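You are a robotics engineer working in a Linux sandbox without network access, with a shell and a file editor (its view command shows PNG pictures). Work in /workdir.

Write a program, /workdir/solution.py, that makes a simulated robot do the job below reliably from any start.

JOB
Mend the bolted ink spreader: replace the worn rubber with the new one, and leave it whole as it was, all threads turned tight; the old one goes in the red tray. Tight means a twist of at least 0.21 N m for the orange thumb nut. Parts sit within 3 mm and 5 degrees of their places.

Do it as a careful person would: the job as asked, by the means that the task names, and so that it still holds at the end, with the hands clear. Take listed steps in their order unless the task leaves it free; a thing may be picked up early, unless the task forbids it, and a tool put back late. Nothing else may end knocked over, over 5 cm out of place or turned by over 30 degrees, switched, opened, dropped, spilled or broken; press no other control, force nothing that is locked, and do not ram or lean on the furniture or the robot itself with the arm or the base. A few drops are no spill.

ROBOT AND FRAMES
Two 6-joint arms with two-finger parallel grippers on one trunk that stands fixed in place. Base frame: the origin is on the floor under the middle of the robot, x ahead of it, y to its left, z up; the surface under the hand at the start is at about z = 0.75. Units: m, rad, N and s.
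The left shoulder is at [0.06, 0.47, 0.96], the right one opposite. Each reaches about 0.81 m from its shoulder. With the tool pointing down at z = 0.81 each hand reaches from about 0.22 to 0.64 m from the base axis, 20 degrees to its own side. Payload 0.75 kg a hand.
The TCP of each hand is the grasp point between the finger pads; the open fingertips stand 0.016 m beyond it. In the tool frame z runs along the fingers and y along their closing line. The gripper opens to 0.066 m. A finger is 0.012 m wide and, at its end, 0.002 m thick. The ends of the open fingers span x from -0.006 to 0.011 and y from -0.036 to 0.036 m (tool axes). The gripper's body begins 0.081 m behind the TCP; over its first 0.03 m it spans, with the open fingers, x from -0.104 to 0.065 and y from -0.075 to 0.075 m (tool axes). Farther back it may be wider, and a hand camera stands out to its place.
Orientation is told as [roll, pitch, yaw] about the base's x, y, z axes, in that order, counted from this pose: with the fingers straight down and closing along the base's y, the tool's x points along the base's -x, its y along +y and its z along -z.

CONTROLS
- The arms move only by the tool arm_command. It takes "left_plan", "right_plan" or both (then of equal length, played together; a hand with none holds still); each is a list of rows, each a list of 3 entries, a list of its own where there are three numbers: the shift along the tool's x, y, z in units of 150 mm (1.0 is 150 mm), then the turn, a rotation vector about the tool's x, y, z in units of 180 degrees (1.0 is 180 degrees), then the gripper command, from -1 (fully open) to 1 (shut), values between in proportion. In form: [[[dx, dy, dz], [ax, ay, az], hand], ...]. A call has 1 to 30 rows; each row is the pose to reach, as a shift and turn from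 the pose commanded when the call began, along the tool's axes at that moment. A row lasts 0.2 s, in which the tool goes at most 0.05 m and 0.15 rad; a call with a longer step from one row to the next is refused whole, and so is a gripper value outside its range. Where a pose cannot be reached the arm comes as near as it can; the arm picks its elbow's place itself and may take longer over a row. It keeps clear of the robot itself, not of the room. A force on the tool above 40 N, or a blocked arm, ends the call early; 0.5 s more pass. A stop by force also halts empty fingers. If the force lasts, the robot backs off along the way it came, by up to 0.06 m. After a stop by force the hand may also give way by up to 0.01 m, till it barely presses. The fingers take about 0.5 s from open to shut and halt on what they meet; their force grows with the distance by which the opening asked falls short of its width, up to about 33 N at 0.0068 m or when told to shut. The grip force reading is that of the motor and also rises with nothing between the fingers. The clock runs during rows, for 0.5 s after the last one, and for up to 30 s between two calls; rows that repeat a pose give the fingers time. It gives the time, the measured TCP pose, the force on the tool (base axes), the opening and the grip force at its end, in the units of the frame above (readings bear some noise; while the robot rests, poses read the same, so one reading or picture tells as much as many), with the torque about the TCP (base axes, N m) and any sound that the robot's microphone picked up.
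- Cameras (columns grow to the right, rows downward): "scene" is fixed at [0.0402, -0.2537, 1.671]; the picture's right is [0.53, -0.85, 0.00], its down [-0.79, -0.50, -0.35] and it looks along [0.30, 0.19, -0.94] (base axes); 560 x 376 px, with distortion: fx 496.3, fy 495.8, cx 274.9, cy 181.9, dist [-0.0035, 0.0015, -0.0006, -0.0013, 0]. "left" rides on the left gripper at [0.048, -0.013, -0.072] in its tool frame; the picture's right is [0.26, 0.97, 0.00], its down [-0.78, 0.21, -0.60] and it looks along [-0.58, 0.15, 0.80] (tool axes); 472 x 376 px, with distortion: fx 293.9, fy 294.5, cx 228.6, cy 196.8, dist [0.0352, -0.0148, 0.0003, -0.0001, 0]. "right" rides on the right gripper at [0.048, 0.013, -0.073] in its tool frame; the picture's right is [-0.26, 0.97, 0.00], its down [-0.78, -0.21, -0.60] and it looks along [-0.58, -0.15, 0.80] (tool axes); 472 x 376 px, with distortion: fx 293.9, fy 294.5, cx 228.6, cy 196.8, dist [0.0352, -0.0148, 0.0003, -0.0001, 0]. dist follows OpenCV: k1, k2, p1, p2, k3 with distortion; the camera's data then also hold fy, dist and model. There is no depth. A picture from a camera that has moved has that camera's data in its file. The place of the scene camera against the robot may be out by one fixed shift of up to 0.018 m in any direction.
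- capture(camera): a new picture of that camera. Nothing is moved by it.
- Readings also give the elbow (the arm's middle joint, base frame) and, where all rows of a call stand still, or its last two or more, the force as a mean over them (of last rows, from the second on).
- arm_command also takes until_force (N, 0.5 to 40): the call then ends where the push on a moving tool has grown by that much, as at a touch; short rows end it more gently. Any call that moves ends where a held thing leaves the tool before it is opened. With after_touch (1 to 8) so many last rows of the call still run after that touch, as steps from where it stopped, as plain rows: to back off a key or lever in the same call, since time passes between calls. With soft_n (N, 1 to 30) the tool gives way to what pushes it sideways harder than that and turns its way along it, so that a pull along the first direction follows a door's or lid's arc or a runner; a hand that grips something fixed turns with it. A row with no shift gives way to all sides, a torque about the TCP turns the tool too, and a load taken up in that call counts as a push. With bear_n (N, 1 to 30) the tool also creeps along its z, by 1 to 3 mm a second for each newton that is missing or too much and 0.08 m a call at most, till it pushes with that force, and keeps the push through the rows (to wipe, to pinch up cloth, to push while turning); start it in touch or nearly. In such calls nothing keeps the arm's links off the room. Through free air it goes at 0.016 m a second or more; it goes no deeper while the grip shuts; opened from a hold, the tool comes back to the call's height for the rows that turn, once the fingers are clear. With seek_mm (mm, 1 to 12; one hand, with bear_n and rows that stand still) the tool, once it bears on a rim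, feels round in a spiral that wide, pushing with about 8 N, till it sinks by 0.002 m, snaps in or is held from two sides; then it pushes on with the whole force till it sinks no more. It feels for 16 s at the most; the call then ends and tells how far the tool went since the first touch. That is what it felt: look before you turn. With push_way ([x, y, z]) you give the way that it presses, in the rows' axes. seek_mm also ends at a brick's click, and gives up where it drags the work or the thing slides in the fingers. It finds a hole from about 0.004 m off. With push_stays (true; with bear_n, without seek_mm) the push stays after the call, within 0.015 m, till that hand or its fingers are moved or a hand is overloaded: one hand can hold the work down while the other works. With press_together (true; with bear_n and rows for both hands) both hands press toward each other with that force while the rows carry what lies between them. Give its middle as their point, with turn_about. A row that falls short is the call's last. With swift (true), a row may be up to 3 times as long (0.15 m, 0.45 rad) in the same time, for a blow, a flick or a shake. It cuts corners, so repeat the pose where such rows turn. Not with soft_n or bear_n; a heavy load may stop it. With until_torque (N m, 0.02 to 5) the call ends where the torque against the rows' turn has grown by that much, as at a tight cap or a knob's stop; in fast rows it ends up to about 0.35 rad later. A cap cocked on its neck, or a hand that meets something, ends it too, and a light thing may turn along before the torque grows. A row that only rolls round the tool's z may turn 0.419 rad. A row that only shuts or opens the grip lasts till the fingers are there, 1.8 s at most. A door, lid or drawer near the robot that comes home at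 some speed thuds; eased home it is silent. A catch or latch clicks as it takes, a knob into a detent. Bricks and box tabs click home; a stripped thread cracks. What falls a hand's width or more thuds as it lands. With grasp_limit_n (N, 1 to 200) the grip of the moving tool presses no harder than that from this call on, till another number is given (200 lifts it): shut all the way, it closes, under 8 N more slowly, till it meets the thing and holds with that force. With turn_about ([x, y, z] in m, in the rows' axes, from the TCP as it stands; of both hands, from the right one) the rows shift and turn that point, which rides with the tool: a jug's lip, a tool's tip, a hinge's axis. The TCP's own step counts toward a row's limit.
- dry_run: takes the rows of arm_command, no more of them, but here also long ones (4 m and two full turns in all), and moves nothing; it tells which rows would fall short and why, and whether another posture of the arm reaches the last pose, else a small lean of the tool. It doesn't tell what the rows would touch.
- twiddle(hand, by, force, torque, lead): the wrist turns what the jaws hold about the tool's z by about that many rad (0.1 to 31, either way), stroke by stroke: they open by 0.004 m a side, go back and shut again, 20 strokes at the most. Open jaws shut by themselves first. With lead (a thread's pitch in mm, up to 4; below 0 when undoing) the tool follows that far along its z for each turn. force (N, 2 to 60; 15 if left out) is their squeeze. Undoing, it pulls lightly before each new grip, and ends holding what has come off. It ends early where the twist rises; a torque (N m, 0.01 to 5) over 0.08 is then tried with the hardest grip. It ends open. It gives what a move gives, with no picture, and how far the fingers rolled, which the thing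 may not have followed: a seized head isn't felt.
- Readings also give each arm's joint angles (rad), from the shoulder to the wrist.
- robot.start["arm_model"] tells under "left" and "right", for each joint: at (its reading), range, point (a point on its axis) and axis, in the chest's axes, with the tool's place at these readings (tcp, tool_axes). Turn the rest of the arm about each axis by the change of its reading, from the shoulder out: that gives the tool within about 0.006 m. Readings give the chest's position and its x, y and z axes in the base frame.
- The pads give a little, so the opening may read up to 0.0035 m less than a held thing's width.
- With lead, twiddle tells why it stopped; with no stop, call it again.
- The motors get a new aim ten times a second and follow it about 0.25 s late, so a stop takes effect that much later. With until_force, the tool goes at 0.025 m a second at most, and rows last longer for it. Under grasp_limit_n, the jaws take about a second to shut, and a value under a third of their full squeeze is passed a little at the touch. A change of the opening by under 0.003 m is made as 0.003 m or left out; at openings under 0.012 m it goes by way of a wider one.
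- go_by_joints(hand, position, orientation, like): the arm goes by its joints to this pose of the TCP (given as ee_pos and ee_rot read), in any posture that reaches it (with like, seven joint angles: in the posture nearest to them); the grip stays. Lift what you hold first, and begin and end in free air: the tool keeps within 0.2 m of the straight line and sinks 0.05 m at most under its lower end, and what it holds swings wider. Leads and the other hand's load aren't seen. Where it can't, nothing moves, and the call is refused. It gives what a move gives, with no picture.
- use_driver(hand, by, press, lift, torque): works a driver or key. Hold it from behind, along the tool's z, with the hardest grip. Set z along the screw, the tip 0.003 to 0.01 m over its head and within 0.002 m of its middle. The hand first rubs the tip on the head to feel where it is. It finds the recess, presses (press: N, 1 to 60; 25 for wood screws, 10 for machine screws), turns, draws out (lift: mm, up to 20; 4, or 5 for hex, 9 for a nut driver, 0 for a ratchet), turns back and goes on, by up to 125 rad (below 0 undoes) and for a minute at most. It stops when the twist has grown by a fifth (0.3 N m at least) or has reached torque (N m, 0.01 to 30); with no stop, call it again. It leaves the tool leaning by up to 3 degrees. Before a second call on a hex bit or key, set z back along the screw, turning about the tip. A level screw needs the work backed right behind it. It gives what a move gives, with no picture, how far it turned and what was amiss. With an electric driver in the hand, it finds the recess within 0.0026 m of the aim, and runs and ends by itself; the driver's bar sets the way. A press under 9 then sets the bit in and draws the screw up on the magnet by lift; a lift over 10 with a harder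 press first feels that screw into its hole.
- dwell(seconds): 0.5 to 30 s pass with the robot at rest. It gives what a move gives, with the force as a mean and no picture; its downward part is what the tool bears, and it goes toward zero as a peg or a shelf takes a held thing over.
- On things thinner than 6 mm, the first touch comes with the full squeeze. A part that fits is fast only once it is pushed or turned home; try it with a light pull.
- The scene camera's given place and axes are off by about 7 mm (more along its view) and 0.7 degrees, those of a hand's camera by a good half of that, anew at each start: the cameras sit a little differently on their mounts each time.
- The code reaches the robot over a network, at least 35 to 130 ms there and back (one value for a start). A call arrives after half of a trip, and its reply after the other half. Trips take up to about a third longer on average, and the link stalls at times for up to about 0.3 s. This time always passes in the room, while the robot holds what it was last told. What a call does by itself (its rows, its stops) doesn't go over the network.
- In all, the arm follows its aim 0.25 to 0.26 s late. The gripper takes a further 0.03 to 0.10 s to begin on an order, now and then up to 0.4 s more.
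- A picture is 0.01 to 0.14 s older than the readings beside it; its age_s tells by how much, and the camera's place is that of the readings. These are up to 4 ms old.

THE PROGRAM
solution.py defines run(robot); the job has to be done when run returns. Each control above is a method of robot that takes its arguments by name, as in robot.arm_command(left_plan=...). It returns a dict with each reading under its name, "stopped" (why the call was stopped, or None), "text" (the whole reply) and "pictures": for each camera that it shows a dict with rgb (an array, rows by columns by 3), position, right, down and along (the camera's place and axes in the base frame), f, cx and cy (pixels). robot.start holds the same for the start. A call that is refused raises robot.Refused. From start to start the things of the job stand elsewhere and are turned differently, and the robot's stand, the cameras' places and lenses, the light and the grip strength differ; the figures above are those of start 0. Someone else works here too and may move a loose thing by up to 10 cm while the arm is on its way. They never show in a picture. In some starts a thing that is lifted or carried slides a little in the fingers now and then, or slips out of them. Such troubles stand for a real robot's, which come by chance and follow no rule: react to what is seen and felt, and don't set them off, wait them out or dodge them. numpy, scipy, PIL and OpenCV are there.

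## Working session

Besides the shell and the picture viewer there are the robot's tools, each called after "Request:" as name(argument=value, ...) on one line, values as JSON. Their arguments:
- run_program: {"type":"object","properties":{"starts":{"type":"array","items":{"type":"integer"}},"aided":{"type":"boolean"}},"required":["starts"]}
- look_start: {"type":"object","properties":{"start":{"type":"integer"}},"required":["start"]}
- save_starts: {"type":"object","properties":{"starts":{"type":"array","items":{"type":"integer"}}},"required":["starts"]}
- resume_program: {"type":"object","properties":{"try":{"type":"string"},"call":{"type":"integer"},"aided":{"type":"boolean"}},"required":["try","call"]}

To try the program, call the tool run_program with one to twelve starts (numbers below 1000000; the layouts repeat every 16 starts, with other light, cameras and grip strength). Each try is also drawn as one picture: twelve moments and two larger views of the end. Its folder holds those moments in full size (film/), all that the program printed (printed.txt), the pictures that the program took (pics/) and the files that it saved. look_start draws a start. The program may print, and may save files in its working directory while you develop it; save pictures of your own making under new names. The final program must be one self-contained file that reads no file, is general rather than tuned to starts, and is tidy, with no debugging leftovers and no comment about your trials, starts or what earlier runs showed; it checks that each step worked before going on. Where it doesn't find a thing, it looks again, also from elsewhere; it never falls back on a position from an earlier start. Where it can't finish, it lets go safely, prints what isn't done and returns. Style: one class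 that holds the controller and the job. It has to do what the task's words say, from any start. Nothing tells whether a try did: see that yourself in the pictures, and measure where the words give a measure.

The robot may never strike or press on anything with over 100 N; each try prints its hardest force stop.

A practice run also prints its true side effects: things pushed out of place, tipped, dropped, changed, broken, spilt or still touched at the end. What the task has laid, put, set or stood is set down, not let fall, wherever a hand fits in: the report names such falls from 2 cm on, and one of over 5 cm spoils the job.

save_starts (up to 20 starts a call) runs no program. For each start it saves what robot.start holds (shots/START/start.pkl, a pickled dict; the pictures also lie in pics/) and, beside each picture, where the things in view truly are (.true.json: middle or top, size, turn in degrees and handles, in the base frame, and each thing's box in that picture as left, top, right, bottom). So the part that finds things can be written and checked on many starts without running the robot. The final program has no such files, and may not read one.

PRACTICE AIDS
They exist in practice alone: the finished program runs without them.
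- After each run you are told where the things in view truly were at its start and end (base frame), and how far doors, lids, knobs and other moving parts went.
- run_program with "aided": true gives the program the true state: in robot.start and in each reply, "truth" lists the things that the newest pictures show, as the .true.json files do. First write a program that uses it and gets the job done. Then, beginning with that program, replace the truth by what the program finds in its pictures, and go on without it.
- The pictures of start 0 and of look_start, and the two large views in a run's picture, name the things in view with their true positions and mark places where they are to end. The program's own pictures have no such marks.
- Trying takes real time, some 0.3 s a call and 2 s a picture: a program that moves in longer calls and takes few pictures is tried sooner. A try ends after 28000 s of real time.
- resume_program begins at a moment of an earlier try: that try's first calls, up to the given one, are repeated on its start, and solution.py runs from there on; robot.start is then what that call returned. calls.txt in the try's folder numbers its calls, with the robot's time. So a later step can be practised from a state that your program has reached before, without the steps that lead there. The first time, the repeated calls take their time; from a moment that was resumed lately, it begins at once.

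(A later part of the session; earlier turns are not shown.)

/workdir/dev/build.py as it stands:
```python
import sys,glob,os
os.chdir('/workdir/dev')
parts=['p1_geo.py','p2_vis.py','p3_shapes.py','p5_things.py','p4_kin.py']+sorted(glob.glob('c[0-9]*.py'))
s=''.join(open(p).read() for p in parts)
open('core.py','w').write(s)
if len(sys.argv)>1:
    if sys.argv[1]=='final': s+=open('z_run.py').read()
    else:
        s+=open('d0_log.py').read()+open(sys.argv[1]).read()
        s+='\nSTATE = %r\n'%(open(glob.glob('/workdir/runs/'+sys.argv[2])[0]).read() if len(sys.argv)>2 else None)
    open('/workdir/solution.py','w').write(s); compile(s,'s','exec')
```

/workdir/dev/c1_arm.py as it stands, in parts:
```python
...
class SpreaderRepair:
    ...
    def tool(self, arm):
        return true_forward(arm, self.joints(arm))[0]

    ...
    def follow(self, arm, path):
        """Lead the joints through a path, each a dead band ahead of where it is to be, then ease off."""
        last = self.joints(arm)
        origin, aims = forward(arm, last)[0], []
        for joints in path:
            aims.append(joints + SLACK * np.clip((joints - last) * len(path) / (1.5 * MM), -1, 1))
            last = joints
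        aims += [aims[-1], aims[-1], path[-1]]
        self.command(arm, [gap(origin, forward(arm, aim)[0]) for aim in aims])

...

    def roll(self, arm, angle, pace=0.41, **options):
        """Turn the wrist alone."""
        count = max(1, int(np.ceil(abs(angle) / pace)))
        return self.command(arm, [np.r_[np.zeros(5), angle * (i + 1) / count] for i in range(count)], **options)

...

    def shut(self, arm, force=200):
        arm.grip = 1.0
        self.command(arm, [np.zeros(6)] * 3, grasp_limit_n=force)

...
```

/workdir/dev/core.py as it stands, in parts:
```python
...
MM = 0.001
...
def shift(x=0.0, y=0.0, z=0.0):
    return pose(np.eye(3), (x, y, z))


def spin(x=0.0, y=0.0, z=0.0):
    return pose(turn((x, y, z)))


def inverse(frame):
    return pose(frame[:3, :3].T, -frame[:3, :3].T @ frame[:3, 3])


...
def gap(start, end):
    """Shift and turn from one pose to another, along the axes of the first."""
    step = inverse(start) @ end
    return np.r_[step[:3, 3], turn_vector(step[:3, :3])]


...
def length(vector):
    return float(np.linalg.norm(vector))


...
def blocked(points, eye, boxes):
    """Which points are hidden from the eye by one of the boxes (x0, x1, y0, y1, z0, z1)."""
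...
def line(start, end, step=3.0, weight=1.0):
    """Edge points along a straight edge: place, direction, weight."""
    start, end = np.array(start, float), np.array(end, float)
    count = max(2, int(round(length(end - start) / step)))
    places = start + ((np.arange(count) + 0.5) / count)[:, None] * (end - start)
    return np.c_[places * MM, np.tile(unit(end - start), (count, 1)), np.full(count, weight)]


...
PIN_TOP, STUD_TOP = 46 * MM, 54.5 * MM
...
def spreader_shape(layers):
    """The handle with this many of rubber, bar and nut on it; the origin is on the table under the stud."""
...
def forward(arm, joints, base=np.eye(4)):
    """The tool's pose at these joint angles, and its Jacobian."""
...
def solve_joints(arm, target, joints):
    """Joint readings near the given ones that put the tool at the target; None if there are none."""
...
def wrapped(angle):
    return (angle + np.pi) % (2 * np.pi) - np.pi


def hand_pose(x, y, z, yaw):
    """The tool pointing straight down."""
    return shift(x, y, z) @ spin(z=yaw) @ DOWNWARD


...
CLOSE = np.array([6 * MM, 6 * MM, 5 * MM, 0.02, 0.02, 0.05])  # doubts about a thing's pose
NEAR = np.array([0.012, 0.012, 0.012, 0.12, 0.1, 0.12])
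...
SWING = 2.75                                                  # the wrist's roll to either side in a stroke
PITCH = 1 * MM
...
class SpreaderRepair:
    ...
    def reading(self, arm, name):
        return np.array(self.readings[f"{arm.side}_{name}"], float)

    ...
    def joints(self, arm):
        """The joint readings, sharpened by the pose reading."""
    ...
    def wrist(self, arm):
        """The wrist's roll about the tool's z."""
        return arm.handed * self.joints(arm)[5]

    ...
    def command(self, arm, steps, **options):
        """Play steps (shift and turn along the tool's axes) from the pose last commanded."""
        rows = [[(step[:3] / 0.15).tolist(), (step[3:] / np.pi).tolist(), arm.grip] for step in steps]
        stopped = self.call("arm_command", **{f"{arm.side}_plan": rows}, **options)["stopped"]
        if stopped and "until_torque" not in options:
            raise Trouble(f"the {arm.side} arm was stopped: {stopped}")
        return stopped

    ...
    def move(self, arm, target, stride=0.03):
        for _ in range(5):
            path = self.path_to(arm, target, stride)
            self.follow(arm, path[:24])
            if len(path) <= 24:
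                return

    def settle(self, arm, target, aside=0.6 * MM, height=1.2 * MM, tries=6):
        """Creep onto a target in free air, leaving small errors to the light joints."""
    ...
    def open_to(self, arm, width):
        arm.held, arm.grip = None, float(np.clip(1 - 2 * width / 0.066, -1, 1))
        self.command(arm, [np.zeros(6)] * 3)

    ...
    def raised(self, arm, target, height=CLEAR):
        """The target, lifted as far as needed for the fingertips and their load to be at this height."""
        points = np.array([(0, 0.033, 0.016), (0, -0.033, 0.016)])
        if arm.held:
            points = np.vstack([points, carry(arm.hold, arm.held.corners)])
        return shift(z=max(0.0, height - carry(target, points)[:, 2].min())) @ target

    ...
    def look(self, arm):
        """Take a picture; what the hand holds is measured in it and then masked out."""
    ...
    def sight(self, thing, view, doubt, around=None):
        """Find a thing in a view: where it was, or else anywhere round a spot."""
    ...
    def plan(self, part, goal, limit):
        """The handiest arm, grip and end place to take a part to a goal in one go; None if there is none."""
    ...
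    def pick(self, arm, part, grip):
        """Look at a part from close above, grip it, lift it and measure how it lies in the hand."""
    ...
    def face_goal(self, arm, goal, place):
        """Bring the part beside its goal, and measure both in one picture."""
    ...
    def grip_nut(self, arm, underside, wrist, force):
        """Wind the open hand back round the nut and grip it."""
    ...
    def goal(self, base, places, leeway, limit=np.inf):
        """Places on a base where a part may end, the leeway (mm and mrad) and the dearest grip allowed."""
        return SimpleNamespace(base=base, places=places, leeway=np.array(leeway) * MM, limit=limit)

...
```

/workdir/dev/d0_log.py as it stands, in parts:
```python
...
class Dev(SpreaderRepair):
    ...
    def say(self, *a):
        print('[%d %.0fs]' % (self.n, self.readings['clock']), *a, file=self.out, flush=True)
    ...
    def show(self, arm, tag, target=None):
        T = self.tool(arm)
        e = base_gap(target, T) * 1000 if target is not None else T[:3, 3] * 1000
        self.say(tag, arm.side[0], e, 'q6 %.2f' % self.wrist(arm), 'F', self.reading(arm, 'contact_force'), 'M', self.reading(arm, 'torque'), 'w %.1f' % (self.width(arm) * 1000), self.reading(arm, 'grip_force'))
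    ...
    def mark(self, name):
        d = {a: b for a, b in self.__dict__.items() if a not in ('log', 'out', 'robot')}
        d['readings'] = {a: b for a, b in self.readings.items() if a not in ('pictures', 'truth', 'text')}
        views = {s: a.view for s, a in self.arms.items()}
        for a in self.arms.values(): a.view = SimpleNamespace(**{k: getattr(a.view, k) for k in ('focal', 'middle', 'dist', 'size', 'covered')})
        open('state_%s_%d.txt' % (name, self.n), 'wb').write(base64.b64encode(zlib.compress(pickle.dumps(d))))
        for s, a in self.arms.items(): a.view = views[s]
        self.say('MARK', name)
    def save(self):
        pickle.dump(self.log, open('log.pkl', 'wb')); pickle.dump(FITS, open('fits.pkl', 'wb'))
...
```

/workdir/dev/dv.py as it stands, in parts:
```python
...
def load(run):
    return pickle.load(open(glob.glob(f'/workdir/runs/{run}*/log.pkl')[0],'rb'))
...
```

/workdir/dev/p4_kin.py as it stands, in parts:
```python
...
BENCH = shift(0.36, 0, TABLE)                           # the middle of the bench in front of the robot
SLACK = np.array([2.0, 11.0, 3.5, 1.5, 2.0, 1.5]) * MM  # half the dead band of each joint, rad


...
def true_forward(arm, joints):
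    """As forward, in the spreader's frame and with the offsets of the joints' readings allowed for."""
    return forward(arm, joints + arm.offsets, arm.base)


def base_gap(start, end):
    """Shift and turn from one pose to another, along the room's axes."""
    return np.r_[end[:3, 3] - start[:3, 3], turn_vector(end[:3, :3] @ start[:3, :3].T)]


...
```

```bash
cd /workdir/dev && cat > e12.py <<'EOF'
def experiment(x):
    arm = x.arms['right']; arm.base = np.eye(4)
    left = x.arms['left']; left.base = np.eye(4)
    x.move(left, hand_pose(.3, .44, 1.0, 0))
    x.move(arm, hand_pose(.38, -.08, .90, np.pi / 2))
    q0 = x.joints(arm); c = q0.copy(); out = []
    d = np.array([1.0, 2, 1.5, 1.0, -1.2, 1.0]) * MM
    for s, n, k in ((1, 22, 1), (-1, 30, 1), (1, 12, 3), (-1, 12, 3)):
        for i in range(n):
            x.command(arm, [gap(forward(arm, c)[0], forward(arm, c + s * d * k)[0])]); c = c + s * d * k
            out.append(np.r_[c - q0, x.joints(arm) - q0, x.reading(arm, 'contact_force'), x.reading(arm, 'torque')])
    np.save('stairs.npy', np.array(out))
EOF
python3 build.py e12.py
```

```text
(no output)
```

Request:
run_program(starts=[2,6], aided=true)

```text
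start 2: the program ran to its end; ended at 66 s after 78 calls; force stops 0; side effects: none; picture: runs/013_start2/film.png
truly, at the start (base frame, m): new rubber middle [0.263, 0.303, 0.77], turned 101.0 degrees; clamp bar middle [0.355, -0.01, 0.789], turned -90.0 degrees; orange thumb nut middle [0.355, -0.01, 0.802], turned -90.0 degrees; worn rubber middle [0.344, -0.01, 0.779], turned -90.0 degrees; red tray top [0.352, -0.236, 0.754], turned -86.0 degrees; spares board middle [0.346, 0.233, 0.758], turned -91.0 degrees; red tray middle [0.352, -0.236, 0.764], turned -86.0 degrees; spreader handle middle [0.386, -0.01, 0.783], turned -90.0 degrees; spreader jig middle [0.375, -0.01, 0.762], turned -90.0 degrees; spreader leaflet middle [0.566, -0.042, 0.883], turned -91.0 degrees; foam offcut middle [0.585, 0.244, 0.752], its own corners [[0.508, 0.325, 0.752], [0.495, 0.182, 0.752], [0.659, 0.187, 0.752], [0.676, 0.284, 0.752]], 100% lying open; flowered cloth middle [0.593, 0.312, 0.753], its own corners [[0.485, 0.425, 0.753], [0.475, 0.222, 0.751], [0.689, 0.28, 0.756], [0.665, 0.372, 0.752]], 100% lying open; cloth scrap middle [0.476, 0.408, 0.751], its own corners [[0.449, 0.454, 0.751], [0.454, 0.391, 0.751], [0.493, 0.364, 0.751], [0.513, 0.424, 0.751]], 100% lying open; rubber band middle [0.409, -0.431, 0.751], turned -90.0 degrees; cord offcut middle [0.461, -0.432, 0.752]; jar lid middle [0.514, -0.476, 0.813], turned -90.0 degrees
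truly, at the end (base frame, m): new rubber middle [0.263, 0.303, 0.77], turned 101.0 degrees; clamp bar middle [0.355, -0.01, 0.789], turned -90.0 degrees; orange thumb nut middle [0.355, -0.01, 0.802], turned -90.0 degrees; worn rubber middle [0.344, -0.01, 0.779], turned -90.0 degrees; red tray top [0.352, -0.236, 0.754], turned -86.0 degrees; spreader handle middle [0.386, -0.01, 0.783], turned -90.0 degrees; spreader jig middle [0.375, -0.01, 0.762], turned -90.0 degrees; spreader leaflet middle [0.566, -0.042, 0.883], turned -91.0 degrees; red tray middle [0.352, -0.236, 0.764], turned -86.0 degrees; cloth scrap middle [0.476, 0.408, 0.751], its own corners [[0.449, 0.454, 0.751], [0.454, 0.391, 0.751], [0.493, 0.364, 0.751], [0.513, 0.424, 0.751]], 100% lying open; spares board middle [0.346, 0.233, 0.758], turned -91.0 degrees; rubber band middle [0.409, -0.431, 0.751], turned -90.0 degrees; plastic sleeve middle [0.748, -0.024, 0.84], its own corners [[0.723, 0.1, 0.84], [0.729, -0.149, 0.84], [0.773, -0.148, 0.84], [0.767, 0.102, 0.84]], 100% lying open; sleeve block middle [0.749, -0.024, 0.832], turned -88.0 degrees; cord offcut middle [0.461, -0.432, 0.752]; flowered cloth middle [0.593, 0.312, 0.753], its own corners [[0.485, 0.425, 0.753], [0.475, 0.222, 0.751], [0.689, 0.28, 0.756], [0.665, 0.372, 0.752]], 100% lying open
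calls 78 clock 65.8 real 120

start 6: the program ran to its end; ended at 69 s after 78 calls; force stops 0; side effects: none; picture: runs/013_start6/film.png
truly, at the start (base frame, m): new rubber middle [0.343, 0.328, 0.771], turned -124.0 degrees; clamp bar middle [0.355, 0.04, 0.789], turned -90.0 degrees; orange thumb nut middle [0.355, 0.04, 0.802], turned -90.0 degrees; worn rubber middle [0.344, 0.04, 0.779], turned -90.0 degrees; red tray top [0.33, -0.185, 0.754], turned -81.0 degrees; red tray middle [0.33, -0.185, 0.764], turned -81.0 degrees; spreader handle middle [0.386, 0.04, 0.783], turned -90.0 degrees; spreader jig middle [0.375, 0.04, 0.762], turned -90.0 degrees; spreader leaflet middle [0.585, 0.01, 0.883], turned -90.0 degrees; spares board middle [0.352, 0.289, 0.758], turned -88.0 degrees; rubber band middle [0.409, -0.381, 0.751], turned -90.0 degrees; cord offcut middle [0.461, -0.382, 0.752]; foam offcut middle [0.585, 0.294, 0.752], its own corners [[0.508, 0.375, 0.752], [0.495, 0.232, 0.752], [0.659, 0.237, 0.752], [0.676, 0.334, 0.752]], 100% lying open; jar lid middle [0.514, -0.426, 0.813], turned -90.0 degrees; flowered cloth middle [0.593, 0.362, 0.753], its own corners [[0.485, 0.475, 0.753], [0.475, 0.272, 0.751], [0.689, 0.33, 0.756], [0.665, 0.422, 0.752]], 100% lying open; cloth scrap middle [0.476, 0.458, 0.751], its own corners [[0.449, 0.504, 0.751], [0.454, 0.441, 0.751], [0.493, 0.414, 0.751], [0.513, 0.474, 0.751]], 100% lying open
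truly, at the end (base frame, m): new rubber middle [0.343, 0.328, 0.771], turned -124.0 degrees; clamp bar middle [0.355, 0.04, 0.789], turned -90.0 degrees; orange thumb nut middle [0.355, 0.04, 0.802], turned -90.0 degrees; worn rubber middle [0.344, 0.04, 0.779], turned -90.0 degrees; spreader handle middle [0.386, 0.04, 0.783], turned -90.0 degrees; red tray middle [0.33, -0.185, 0.764], turned -81.0 degrees; spreader jig middle [0.375, 0.04, 0.762], turned -90.0 degrees; spreader leaflet middle [0.585, 0.01, 0.883], turned -90.0 degrees; spares board middle [0.352, 0.289, 0.758], turned -88.0 degrees; cloth scrap middle [0.476, 0.458, 0.751], its own corners [[0.449, 0.504, 0.751], [0.454, 0.441, 0.751], [0.493, 0.414, 0.751], [0.513, 0.474, 0.751]], 100% lying open; rubber band middle [0.409, -0.381, 0.751], turned -90.0 degrees; cord offcut middle [0.461, -0.382, 0.752]; flowered cloth middle [0.593, 0.362, 0.753], its own corners [[0.485, 0.475, 0.753], [0.475, 0.272, 0.751], [0.689, 0.33, 0.756], [0.665, 0.422, 0.752]], 100% lying open; lead connector middle [0.689, -0.239, 0.755], turned 95.0 degrees; jar lid middle [0.514, -0.426, 0.813], turned -90.0 degrees; pigment jar middle [0.514, -0.426, 0.784], turned -90.0 degrees
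calls 78 clock 68.7 real 127
```

```bash
cd /workdir/dev && cat > t20.py <<'EOF'
import numpy as np, cv2
rows=[]
for r in ('013_start2','013_start6'):
    A=np.load(f'../runs/{r}/stairs.npy')*1000; ims=[]
    for j in range(6):
        im=np.full((300,500,3),255,np.uint8); cv2.putText(im,f'{r} j{j+1}',(5,14),0,.45,(0,0,0))
        for g in range(-30,70,10): cv2.line(im,(0,190-g*3),(500,190-g*3),(220,220,220) if g else (120,120,120))
        s=-1 if j==4 else 1
        for k,col in ((j,(255,0,0)),(6+j,(0,0,255))):
            P=np.c_[10+np.arange(len(A))*6.3,190-3*s*A[:,k]].astype(np.int32)
            cv2.polylines(im,[P],False,col,1,cv2.LINE_AA)
            for p in P: cv2.circle(im,tuple(int(v) for v in p),2,col,-1)
        ims.append(im)
    rows+= [np.hstack(ims[:3]),np.hstack(ims[3:])]
cv2.imwrite('../v/a.png',np.vstack(rows))
EOF
python3 t20.py
```

```text
(no output)
```

View /workdir/v/a.png

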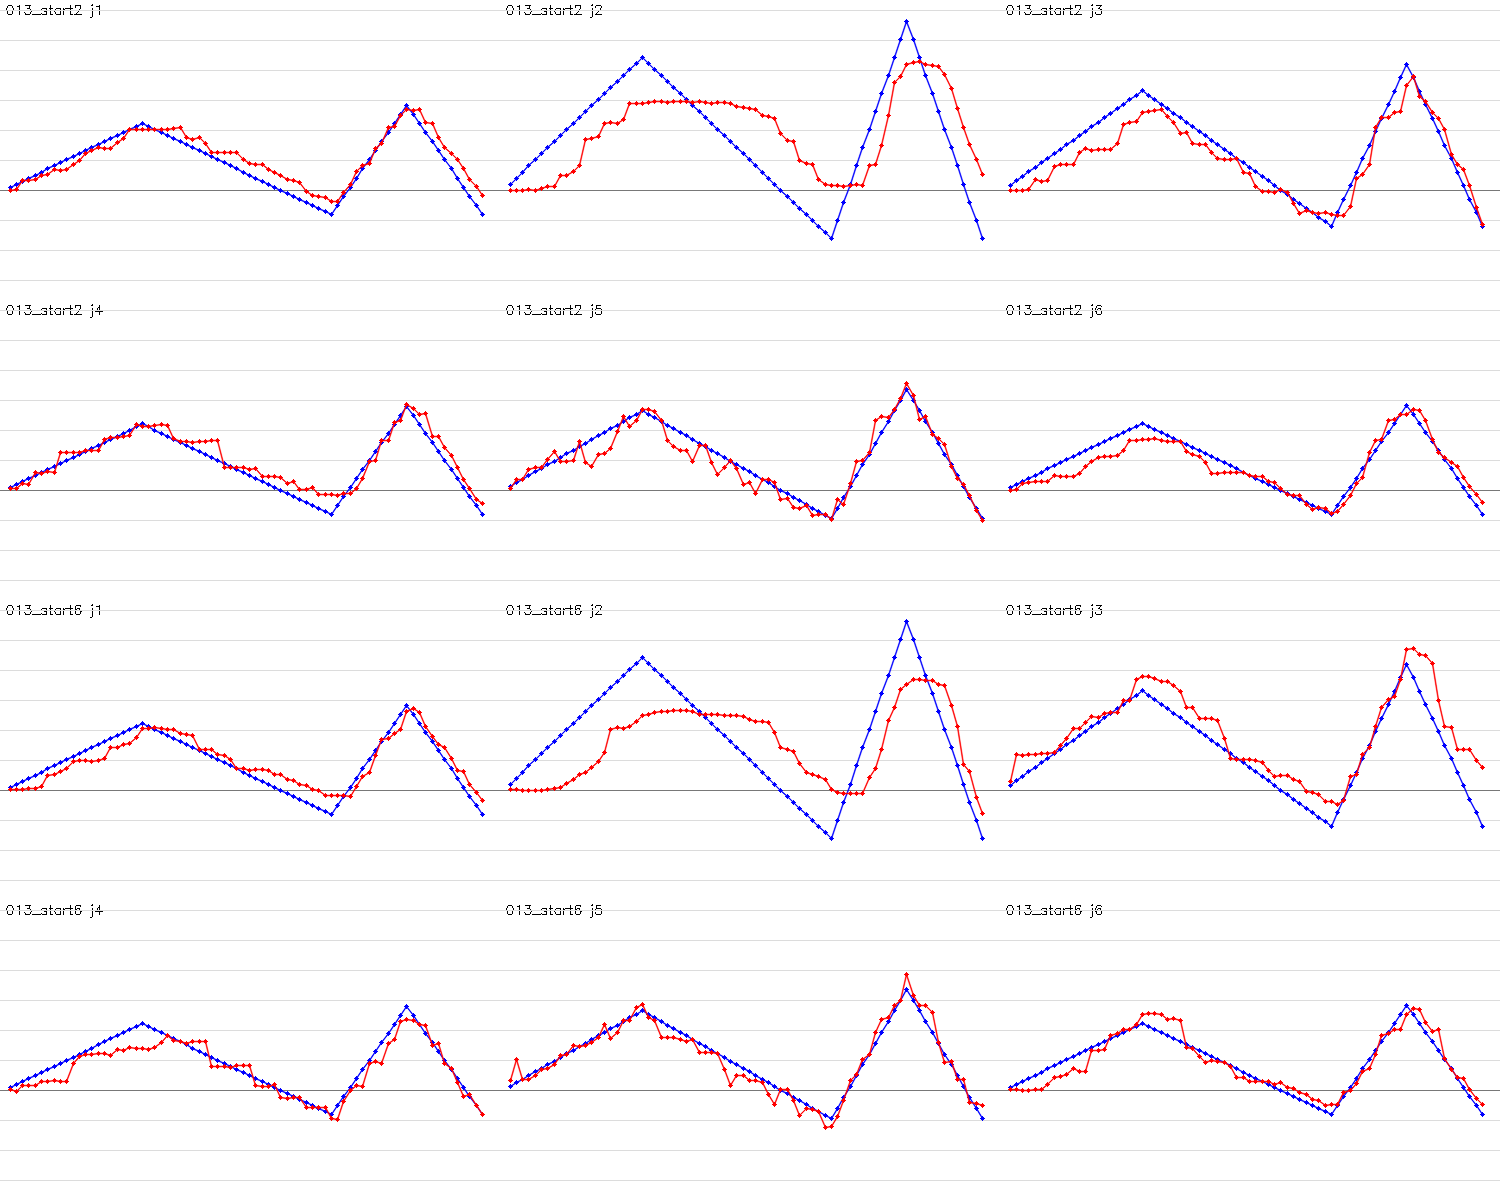

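```bash
cd /workdir/dev
python3 - <<'EOF'
import re
p=open('p4_kin.py').read()
p=p.replace('''SLACK = np.array([2.0, 11.0, 3.5, 1.5, 2.0, 1.5]) * MM  # half the dead band of each joint, rad
''','''RAMP_SLACK = np.array([3.0, 4.0, 6.5, 2.5, 3.5, 2.5]) * MM  # half the dead band of each joint in a ramp, rad
STEP_SLACK = np.array([2.0, 3.0, 3.0, 1.5, 0.5, 1.5]) * MM  # the same in a single short step
REACH_SLACK = np.array([0, 21.0, 0, 0, 0, 0]) * MM          # its growth with each metre of reach
''')
open('p4_kin.py','w').write(p)
c=open('c1_arm.py').read()
c=c.replace('''        origin, aims = forward(arm, last)[0], []
        for joints in path:
            aims.append(joints + SLACK * np.clip''','''        origin, aims = forward(arm, last)[0], []
        reach = length((forward(arm, path[-1])[0][:3, 3] - arm.points[1])[:2])
        slack = (RAMP_SLACK if len(path) > 2 else STEP_SLACK) + reach * REACH_SLACK
        for joints in path:
            aims.append(joints + slack * np.clip''')
c=c.replace('''    def roll(self, arm''','''    def creep(self, arm, target, stride=4 * MM):
        """Go straight up or down in short steps that mend sideways errors; False if the way is blocked."""
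        rise = target[2, 3] - self.tool(arm)[2, 3]
        count = int(max(1, round(abs(rise) / stride)))
        for left in range(count, 0, -1):
            joints = self.joints(arm)
            frame, jacobian = true_forward(arm, joints)
            error = base_gap(frame, shift(z=-rise * left / count) @ target)
            if error[2] < -4 * MM and rise < 0:
                return False
            self.follow(arm, [joints + np.linalg.solve(jacobian, 0.6 * error + [0, 0, rise / count, 0, 0, 0])])
        return True

    def roll(self, arm''')
open('c1_arm.py','w').write(c)
d=open('d0_log.py').read()
d=d.replace('''    def shut(self, arm, force=200):''','''    def creep(self, arm, target, *a, **k):
        self.trace = []; r = super().creep(arm, target, *a, **k)
        self.say('   trace', ' '.join('(%.1f %.1f %.1f)' % tuple(((t - target)[:3, 3] * 1000)) for t in self.trace)); self.trace = None
        self.show(arm, 'creep %s %s' % ((target[:3, 3] * 1000).round(), r), target); return r
    def follow(self, arm, path):
        super().follow(arm, path)
        if getattr(self, 'trace', None) is not None: self.trace.append(self.tool(arm))
    def roll(self, arm, angle, *a, **k):
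        r = super().roll(arm, angle, *a, **k); self.show(arm, 'roll %.2f %s' % (angle, r)); return r
    def shut(self, arm, force=200):''')
open('d0_log.py','w').write(d)
EOF
python3 build.py; python3 - <<'EOF'
import os; os.chdir('/workdir/dev'); exec(open('dv.py').read())
L=load('011_start2')
for n,c,k,r in L[::-1]:
    if c=='capture':
        for t in r['truth']:
            if 'nut' in t['name'] or 'handle' in t['name'] or 'jig' in t['name'] or 'tray' in t['name']: print(n,t)
        break
print(L[-2][3]['text'])
EOF
tail -12 ../runs/011_start2/dev.txt | cut -c1-200; cat ../runs/011_start2/printed.txt | cut -c1-1500
```

```text
201 {'name': 'orange thumb nut', 'centre': [0.255, 0.066, 0.758], 'size': [0.028, 0.028, 0.016], 'yaw': -95.0, 'tilt': 0, 'foot_top_z': [0.75, 0.766]}
201 {'name': 'red tray', 'top': [0.352, -0.24, 0.754], 'size': [0.112, 0.182], 'yaw': -86.0}
201 {'name': 'spreader handle', 'centre': [0.385, -0.011, 0.783], 'size': [0.14, 0.09, 0.041], 'yaw': -90.0, 'tilt': 0, 'foot_top_z': [0.763, 0.804]}
201 {'name': 'spreader jig', 'centre': [0.375, -0.01, 0.762], 'size': [0.2, 0.14, 0.025], 'yaw': -90.0, 'tilt': 0, 'foot_top_z': [0.75, 0.775]}
201 {'name': 'red tray', 'centre': [0.352, -0.24, 0.764], 'size': [0.12, 0.19, 0.028], 'yaw': -86.0, 'tilt': 0, 'foot_top_z': [0.75, 0.778]}
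clock: 376.8
left_ee_pos: [0.3524, -0.0081, 0.837]
left_ee_rot: [0.045, 0.028, 1.627]
left_contact_force: [2.5, -3.8, -0.9]
left_torque: [0.07, -0.01, -0.01]
left_grip_width: 0.0396
left_grip_force: 0.1
left_joint angles: [1.004, 0.874, 0.0, 0.934, 0.054, 1.33, 2.616]
left_elbow: [0.2041, 0.244, 1.1071]
right_ee_pos: [0.305, -0.4452, 0.986]
right_ee_rot: [-0.042, -0.025, 0.512]
right_contact_force: [-0.2, 0.2, -0.9]
right_torque: [0.0, 0.02, 0.01]
right_grip_width: 0.0617
right_grip_force: 0.2
right_joint angles: [0.126, -0.367, 0.0, 2.192, -0.031, 1.278, -0.379]
right_elbow: [0.0081, -0.476, 1.261]
left joints allow a turn about the tool's z of: [5.585, -0.349]
chest position: [0.0001, -0.0, 0.9602]
chest axes: [[1.0, 0.0, 0.0], [0.0, 1.0, 0.0], [0.0, 0.0, 1.0]]
[186 355s]   held clamp bar 0.92 0.58 [ 3.77  0.   16.59] up [  0.02  -0.04 -57.3 ] err [-0.03  0.06  0.06] tilt 1
[186 355s]   sight spreader 0.87 0.39 1.00 [-0.45 -0.88  0.58] [ 0.61 -0.2  -0.35] err [ 0.43 -0.43  0.98] tilt 0
[187 357s] move [-1.  2. 81.] l [ -1.18   1.14  -6.43   3.89   2.74 -10.68] q6 -2.61 F [ 1.8 -2.3 -1.4] M [ 0.   -0.08 -0.03] w 23.6 32.4
[188 359s] move [-1.  2. 75.] l [ 0.23 -0.43  4.05  0.24 -2.07  3.92] q6 -2.62 F [-3.2  4.5 -2. ] M [-0.1   0.    0.02] w 23.6 33.1
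[194 367s] settle x6 l [ 0.41 -0.27  0.42 -0.75 -1.85 -0.02] q6 -2.62 F [-1.   2.1  0.1] M [ 0.07 -0.02 -0.04] w 23.6 32.6
[195 369s] move [-1.  2. 65.] l [-0.9  -0.24 -0.2  -4.12  0.83  0.21] q6 -2.62 F [ 0.7 -0.3 -0.3] M [0.05 0.08 0.01] w 23.6 33.2
[196 371s] move [-1.  2. 57.] l [-0.75 -0.22 -0.92 -1.15  3.19  0.51] q6 -2.62 F [ 0.4 -1.2 -0.8] M [0.05 0.1  0.  ] w 23.6 33.4
[197 372s] move [-1.  2. 50.] l [-0.02 -0.13  1.81  3.83 -0.27 -2.32] q6 -2.62 F [-4.2  5.6 -0.5] M [-0.12 -0.03  0.01] w 23.6 32.9
[199 376s] move [-1.  2. 86.] l [-0.13  1.34 -7.5   5.99  1.17  3.31] q6 -2.62 F [-0.2 -0.1 -1.1] M [-0.14 -0.06  0.04] w 39.6 0.1
[200 377s] move [-1.  2. 86.] l [-0.29  0.35 -1.7   4.5   3.27  1.57] q6 -2.62 F [ 2.5 -3.8 -0.9] M [ 0.07 -0.01 -0.01] w 39.6 0.1
[201 377s]   sight clamp bar 0.91 0.64 1.00 [-0.33 -1.2  33.79] [ 0.54 -0.92 -0.45] err [-0.41 -0.25 -0.21] tilt 0
[201 377s] MARK baron
182 the clamp bar does not go over the posts
calls 201 clock 376.8 real 990
```

```bash
cd /workdir/dev && cat > e13.py <<'EOF'
def experiment(x):
    arm = x.main; nut = x.nut
    x.spreader.shape = spreader_shape(2)
    seat = x.goal(x.spreader, [shift(z=0.05) @ spin(z=yaw) for yaw in np.arange(8) * np.pi / 4], (2.5, 2.5, 3, 60, 60, 500))
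    a, grip, place = x.plan(nut, seat, np.inf)
    x.pick(arm, nut, grip)
    over = x.raised(arm, x.spreader.frame @ place @ inverse(arm.hold))
    yaw = -2.65 - arm.handed * wrapped(solve_joints(arm, over, x.joints(arm))[5])
    place = place @ spin(z=-yaw)
    x.face_goal(arm, seat, place)
    frame = x.spreader.frame @ place
    target = frame @ inverse(arm.hold)
    above = shift(z=STUD_TOP + 3 * MM - frame[2, 3]) @ target
    x.move(arm, shift(z=6 * MM) @ above, 0.015); x.move(arm, above, 0.015); x.settle(arm, above, 0.5 * MM, tries=8)
    x.mark('above')
    x.creep(arm, shift(z=-1 * MM) @ target, 3 * MM)
    x.look(arm); x.say('nut z', (x.tool(arm) @ arm.hold)[:3, 3] * 1000)
    x.roll(arm, SWING - x.wrist(arm))
    x.look(arm); x.say('nut z', (x.tool(arm) @ arm.hold)[:3, 3] * 1000)
    x.open_to(arm, 0.038); x.show(arm, 'open')
    nut.frame = frame; x.sight(nut, x.look(arm), CLOSE)
    x.mark('started')
    for stroke in range(1, 11):
        x.grip_nut(arm, max(0.044, 0.0505 - stroke * SWING / np.pi * PITCH), -SWING, 15)
        if stroke in (3, 6): x.mark('stroke%d' % stroke)
        if x.roll(arm, 2 * SWING, until_torque=0.12): break
    x.open_to(arm, 0.038); x.sight(nut, x.look(arm), NEAR)
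    x.grip_nut(arm, 0.044, -SWING, 200)
    x.mark('snug')
    for i in range(40):
        x.roll(arm, 0.06)
        if abs(x.reading(arm, 'torque')[2]) > 0.45: break
    x.open_to(arm, 0.038); x.sight(nut, x.look(arm), NEAR)
    x.rise(arm); x.look(arm)
EOF
python3 build.py e13.py '011_start2/state_baron*'
```

```text
(no output)
```

Request:
resume_program(try="011_start2", call=201, aided=true)

```text
start 2: the program ran to its end; ended at 520 s after 88 calls; force stops 0; side effects: none; picture: runs/014_start2/film.png
truly, at the start (base frame, m): new rubber middle [0.263, 0.303, 0.77], turned 101.0 degrees; clamp bar middle [0.355, -0.01, 0.789], turned -90.0 degrees; orange thumb nut middle [0.355, -0.01, 0.802], turned -90.0 degrees; worn rubber middle [0.344, -0.01, 0.779], turned -90.0 degrees; red tray top [0.352, -0.236, 0.754], turned -86.0 degrees; spares board middle [0.346, 0.233, 0.758], turned -91.0 degrees; red tray middle [0.352, -0.236, 0.764], turned -86.0 degrees; spreader handle middle [0.386, -0.01, 0.783], turned -90.0 degrees; spreader jig middle [0.375, -0.01, 0.762], turned -90.0 degrees; spreader leaflet middle [0.566, -0.042, 0.883], turned -91.0 degrees; foam offcut middle [0.585, 0.244, 0.752], its own corners [[0.508, 0.325, 0.752], [0.495, 0.182, 0.752], [0.659, 0.187, 0.752], [0.676, 0.284, 0.752]], 100% lying open; flowered cloth middle [0.593, 0.312, 0.753], its own corners [[0.485, 0.425, 0.753], [0.475, 0.222, 0.751], [0.689, 0.28, 0.756], [0.665, 0.372, 0.752]], 100% lying open; cloth scrap middle [0.476, 0.408, 0.751], its own corners [[0.449, 0.454, 0.751], [0.454, 0.391, 0.751], [0.493, 0.364, 0.751], [0.513, 0.424, 0.751]], 100% lying open; rubber band middle [0.409, -0.431, 0.751], turned -90.0 degrees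; cord offcut middle [0.461, -0.432, 0.752]; jar lid middle [0.514, -0.476, 0.813], turned -90.0 degrees
truly, at the end (base frame, m): new rubber middle [0.344, -0.008, 0.779], turned -91.0 degrees; clamp bar middle [0.355, -0.009, 0.789], turned -91.0 degrees; orange thumb nut middle [0.355, -0.009, 0.802], turned -157.0 degrees; worn rubber middle [0.357, -0.237, 0.758], turned -176.0 degrees; red tray top [0.352, -0.24, 0.754], turned -86.0 degrees; spreader handle middle [0.386, -0.01, 0.783], turned -91.0 degrees; spreader jig middle [0.375, -0.01, 0.762], turned -90.0 degrees; spreader leaflet middle [0.566, -0.042, 0.883], turned -91.0 degrees; red tray middle [0.352, -0.24, 0.764], turned -86.0 degrees; rubber band middle [0.409, -0.431, 0.751], turned -90.0 degrees; spares board middle [0.346, 0.233, 0.758], turned -91.0 degrees; masking tape wad middle [0.382, -0.565, 0.758], turned -115.0 degrees; rubber band middle [0.43, -0.505, 0.754], turned -90.0 degrees; bottle cap middle [0.504, -0.603, 0.89], turned -162.0 degrees; jar lid middle [0.514, -0.476, 0.813], turned -90.0 degrees; rubber band middle [0.432, -0.501, 0.752], turned -90.0 degrees
calls 289 clock 519.8 real 366
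```

```bash
cd /workdir; cut -c1-210 runs/014_start2/dev.txt; ls runs/014_start2
```

```text
[201 377s] PLAN thumb nut -> spreader ('left', array([ 0.,  0., 19.]), array([ 0.,  0., -1.]), array([-0., -1.,  0.]), 0.0)
[202 379s] move [-100.   65.   84.] l [  2.55  -2.83   5.03 -14.95 -13.77  -7.  ] q6 -2.73 F [ 0.8 -1.9 -2.2] M [-0.07  0.02  0.01] w 39.6 0.0
[203 379s]   sight thumb nut 0.94 0.94 1.00 [-100.62   75.3     0.71] [0.34 0.88 0.46] err [-0.5  -0.75  0.71] tilt 0
[205 382s] move [-100.   75.   34.] l [-1.73  1.46  1.59  1.26  0.53 -1.67] q6 -2.71 F [-1.   0.7 -0.8] M [-0.06 -0.07  0.  ] w 43.6 0.1
[206 384s] settle x1 l [ 0.56  1.16 -0.74 -1.05 -1.63  4.86] q6 -2.72 F [ 1.3 -0.4  0.1] M [ 0.12  0.04 -0.02] w 43.6 0.0
[207 385s] move [-100.   75.   20.] l [-0.69 -0.5   0.78  0.41  0.35  0.98] q6 -2.72 F [-0.8  2.7 -0.7] M [-0.09 -0.11 -0.06] w 43.6 0.0
[208 387s] settle x1 l [ 0.17 -0.75  0.66 -1.84  0.45 -1.62] q6 -2.71 F [ 0.1 -1.1  0.1] M [0.08 0.   0.01] w 43.6 0.0
[209 387s]   sight thumb nut 0.91 0.91 1.00 [-100.68   74.63    0.19] [0.25 0.48 0.26] err [-0.62 -1.41  0.19] tilt 0
[210 389s] shut l [-99.79  74.36  20.57] q6 -2.72 F [ 0.2  0.6 -0.6] M [ 0.03 -0.04  0.01] w 27.0 16.0
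[211 392s] move [-100.   74.   91.] l [-0.46  1.16 -0.92  0.55  0.08 -0.53] q6 -2.72 F [ 0.5 -1.2  0.2] M [ 0.13  0.05 -0.03] w 27.0 15.9
[212 392s]   held thumb nut 0.95 0.77 [-0.08 -0.09 20.35] up [ -0.1    0.47 -57.3 ] err [-0.39 -0.32  0.29] tilt 0
[213 394s] move [29. -2. 89.] l [-0.25 -0.38 -3.79  6.47 10.68  1.62] q6 -2.61 F [-2.3  4.5 -1.6] M [-0.08 -0.03 -0.01] w 27.0 16.0
[214 394s]   held thumb nut 0.92 0.75 [-0.06 -0.08 20.36] up [ -0.07   0.45 -57.3 ] err [-0.04 -0.83  0.4 ] tilt 1
[214 394s]   sight spreader 0.88 0.48 0.80 [-0.72 -1.11 -0.14] [ 0.32  0.32 -0.45] err [ 0.46 -0.55 -0.02] tilt 0
[215 396s] move [-0. -2. 84.] l [-1.63 -0.99 -3.12  3.67 -1.66 -6.48] q6 -2.64 F [ 1.2 -2.3 -1.6] M [-0.09 -0.03  0.03] w 27.0 15.8
[216 398s] move [-0. -2. 78.] l [1.46 1.19 0.33 0.56 0.98 4.78] q6 -2.64 F [ 3.2 -5.2 -0.1] M [0.07 0.08 0.01] w 27.0 16.2
[218 400s] settle x2 l [ 0.37 -0.04  0.2  -3.78  0.    0.11] q6 -2.64 F [ 0.5 -0.1 -1.1] M [-0.12 -0.12  0.02] w 27.0 15.7
[218 400s] MARK above
[221 404s]    trace (0.7 -0.4 8.5) (0.5 0.3 4.4) (-0.1 -0.2 2.8)
[221 404s] creep [-0. -2. 69.] True l [-0.14 -0.19  2.81 -2.35 -1.58 -1.3 ] q6 -2.64 F [-2.7  1.5 -0.7] M [-0.09 -0.05  0.03] w 27.0 16.2
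[222 404s]   held thumb nut 0.95 0.77 [-0.16 -0.07 20.44] up [ -0.     0.41 -57.3 ] err [-0.52 -0.57  0.59] tilt 0
[222 404s] nut z [-0.56 -1.54 51.59]
[223 408s] roll 5.39 None l [ 1.19 -1.66 71.86] q6 2.74 F [-0.5  0.  -1.8] M [-0.02  0.02  0.02] w 27.0 15.9
[224 408s]   held thumb nut 0.92 0.74 [-0.26 -0.06 20.53] up [  0.43   0.38 -57.3 ] err [-0.09 -0.5   0.34] tilt 1
[224 408s] nut z [ 0.81 -1.4  51.34]
[225 409s] open l [ 0.23 -1.89 71.88] q6 2.74 F [-1.4  3.4 -1.2] M [-0.13 -0.06  0.05] w 38.0 0.0
[226 409s]   sight thumb nut 0.89 0.89 1.00 [ 0.13 -1.05 49.3 ] [0.22 0.16 8.1 ] err [ 0.16 -1.08  0.3 ] tilt 0
[226 409s] MARK started
[228 414s] roll -5.49 None l [ 1.23 -4.21 74.32] q6 -2.74 F [0.2 1.2 0. ] M [-0.05 -0.03  0.  ] w 38.0 0.1
[231 418s] settle x3 l [-0.39 -0.26 -0.36  4.86  3.61 -0.52] q6 -2.74 F [-1.3  1.4  0.3] M [-0.09 -0.12  0.01] w 38.0 0.0
[232 420s] shut l [-0.77 -0.86 68.39] q6 -2.74 F [-0.1  0.   0.1] M [ 0.01  0.05 -0.01] w 27.2 12.5
[233 424s] arm_command {'until_torque': 0.12} STOP: None | left joints allow a turn about the tool's z of: [0.175, -5.76]
[233 424s] roll 5.50 None l [ 0.31 -0.41 67.25] q6 2.75 F [-2.1  2.6 -0.6] M [-0.16 -0.11 -0.02] w 27.2 12.8
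[235 429s] roll -5.51 None l [-0.09 -0.66 67.6 ] q6 -2.75 F [-0.2  0.6 -1.4] M [-0.06 -0.05  0.02] w 38.2 0.0
[239 434s] settle x4 l [-0.93 -0.05  1.15  0.42  2.92  0.08] q6 -2.75 F [-2.   3.  -0.6] M [-0.07 -0.08  0.  ] w 38.2 0.0
[240 436s] shut l [-0.6  -1.08 69.16] q6 -2.75 F [-2.   2.9 -0.9] M [-0.1   0.04  0.01] w 26.8 16.4
[241 439s] arm_command {'until_torque': 0.12} STOP: None | left joints allow a turn about the tool's z of: [0.175, -5.76]
[241 439s] roll 5.50 None l [ 1.02 -0.61 69.86] q6 2.74 F [-2.1  2.4  0.5] M [-0.02 -0.04  0.05] w 26.8 15.8
[243 444s] roll -5.50 None l [-1.15 -2.36 69.21] q6 -2.74 F [ 3.7 -5.9 -0.4] M [ 0.09  0.02 -0.02] w 38.0 0.0
[247 450s] settle x4 l [ 0.65 -1.95  2.04 -4.66 -2.21 -0.82] q6 -2.73 F [ 1.6 -2.7  0.1] M [0.04 0.07 0.  ] w 38.0 0.1
[248 451s] shut l [ 0.12 -3.32 68.6 ] q6 -2.73 F [-0.5  1.8 -0.6] M [-0.1   0.02  0.02] w 26.5 12.1
[248 451s] MARK stroke3
[249 455s] arm_command {'until_torque': 0.12} STOP: None | left joints allow a turn about the tool's z of: [0.175, -5.76]
[249 455s] roll 5.50 None l [ 2.3  -2.   68.11] q6 2.75 F [ 2.  -2.5  0.2] M [-0.03 -0.02  0.02] w 25.9 15.8
[251 460s] roll -5.51 None l [ 0.08 -2.1  68.07] q6 -2.74 F [ 1.2 -3.2  0. ] M [ 0.08  0.05 -0.01] w 38.0 0.0
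[253 462s] settle x2 l [-0.27 -0.34 -0.75 -1.98 -2.08  2.81] q6 -2.74 F [-0.5  1.4 -1.1] M [-0.11 -0.04  0.  ] w 38.0 0.1
[254 464s] shut l [-0.55 -1.8  65.18] q6 -2.74 F [ 2.7 -3.1 -0.4] M [0.08 0.1  0.01] w 27.4 13.2
[255 468s] arm_command {'until_torque': 0.12} STOP: None | left joints allow a turn about the tool's z of: [0.175, -5.76]
[255 468s] roll 5.50 None l [ 1.26 -1.44 67.27] q6 2.75 F [-0.7  0.  -2.7] M [ 0.02  0.01 -0.03] w 27.4 12.3
[257 472s] roll -5.51 None l [-0.07 -2.53 67.24] q6 -2.74 F [ 1.2 -1.6 -0.5] M [0.   0.05 0.02] w 38.3 0.1
[258 474s] settle x1 l [-0.15  0.35  0.83  2.02 -0.49  3.05] q6 -2.75 F [-1.2 -0.6 -0.6] M [ 0.04  0.09 -0.04] w 38.3 0.1
[259 476s] shut l [ 0.06 -2.6  65.8 ] q6 -2.75 F [ 2.9 -5.   0.5] M [ 0.    0.08 -0.04] w 27.4 12.7
[260 479s] arm_command {'until_torque': 0.12} STOP: None | left joints allow a turn about the tool's z of: [0.175, -5.76]
[260 479s] roll 5.50 None l [ 0.9  -0.84 65.16] q6 2.74 F [ 1.  -0.3  0.7] M [ 0.05 -0.02  0.05] w 27.4 12.1
[262 484s] roll -5.50 None l [ 0.3  -1.68 66.3 ] q6 -2.73 F [ 2.3 -3.7  1. ] M [ 0.14 -0.01 -0.05] w 38.3 0.0
[264 487s] settle x2 l [-0.31  0.34 -0.72 -0.63  0.85  6.1 ] q6 -2.74 F [ 0.8 -1.4  0.2] M [0.08 0.07 0.02] w 38.3 0.0
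[265 489s] shut l [-0.18 -2.24 64.67] q6 -2.74 F [-1.1  0.8  0.5] M [-0.12 -0.03  0.02] w 27.2 11.8
[265 489s] MARK stroke6
[266 492s] arm_command {'until_torque': 0.12} STOP: None | left joints allow a turn about the tool's z of: [0.175, -5.76]
[266 492s] roll 5.50 None l [ 1.22 -1.53 64.42] q6 2.74 F [ 0.3 -1.   0.6] M [0.02 0.07 0.14] w 26.5 14.0
[268 497s] roll -5.50 None l [ 0.13 -2.04 65.03] q6 -2.73 F [ 1.2 -1.8  0.8] M [ 0.14  0.01 -0.02] w 38.3 0.0
[270 500s] settle x2 l [-0.33 -0.64 -0.1  -2.97  0.99  4.25] q6 -2.73 F [ 2.4 -3.6 -1.4] M [ 0.01 -0.03 -0.01] w 38.3 0.1
[271 501s] shut l [-0.8  -1.87 63.08] q6 -2.74 F [ 3.3 -5.   0.4] M [0.01 0.06 0.04] w 26.6 12.2
[272 503s] arm_command {'until_torque': 0.12} STOP: stopped in row 3 (left hand): the torque grew by the amount asked; the commanded pose is now the measured one | left joints allow a turn about the tool's z of
[272 503s] roll 5.50 stopped in row 3 (left hand): the torque grew by the amount asked; the commanded pose is now the measured one l [-3.39 -2.9  62.95] q6 -1.80 F [ 0.6 -2.2 -0.5] M [ 0.07  0.14 -0.15] w 25.4 
[274 504s]   sight thumb nut 0.89 0.89 1.00 [-0.57  0.14 44.26] [-0.13 -0.34 29.8 ] err [-0.62 -0.85  0.26] tilt 0
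[276 507s] roll -0.94 None l [-2.72 -2.59 62.38] q6 -2.75 F [ 1.6 -4.3 -0.6] M [0.01 0.06 0.01] w 38.3 0.1
[279 511s] settle x3 l [ 0.33 -0.44  0.11 -3.32 -2.01 -3.4 ] q6 -2.74 F [-1.8  2.4 -0.4] M [-0.13 -0.04  0.03] w 38.3 0.1
[280 512s] shut l [-0.17 -1.81 62.92] q6 -2.74 F [ 0.1 -1.3  0.9] M [-0.01  0.06  0.03] w 25.0 33.4
[280 512s] MARK snug
[281 513s] roll 0.06 None l [-0.61 -1.66 63.06] q6 -2.71 F [-3.1  2.7  0.1] M [-0.11 -0.02  0.21] w 25.0 33.1
[282 514s] roll 0.06 None l [-0.68 -1.84 62.92] q6 -2.66 F [-0.5 -0.7  0.1] M [0.11 0.06 0.23] w 24.8 32.4
[283 515s] roll 0.06 None l [-0.53 -2.   63.01] q6 -2.61 F [-0.8 -0.3 -0.3] M [0.07 0.   0.42] w 24.8 33.2
[284 515s] roll 0.06 None l [-0.38 -2.02 62.96] q6 -2.56 F [-1.6  2.1 -0.8] M [ 0.06 -0.03  0.49] w 25.0 32.9
[286 517s]   sight thumb nut 0.91 0.91 1.00 [-0.29  0.02 44.19] [ 0.25  0.03 28.33] err [-0.28 -1.01  0.19] tilt 0
[287 518s] move [-0. -2. 86.] l [-1.38  2.55 -6.53  8.44  4.75 -0.43] q6 -2.50 F [-3.   3.6 -0.6] M [-0.08 -0.09 -0.03] w 38.0 0.1
[288 520s] move [-0. -2. 86.] l [ 0.73 -0.24  1.25 -0.58 -2.69 -1.04] q6 -2.50 F [-2.8  3.6 -2.1] M [-0.11 -0.05  0.  ] w 38.0 0.0
calls.txt
dev.txt
film
film.png
fits.pkl
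log.pkl
pics
printed.txt
solution.py
state_above_218.txt
state_snug_280.txt
state_started_226.txt
state_stroke3_248.txt
state_stroke6_265.txt
```

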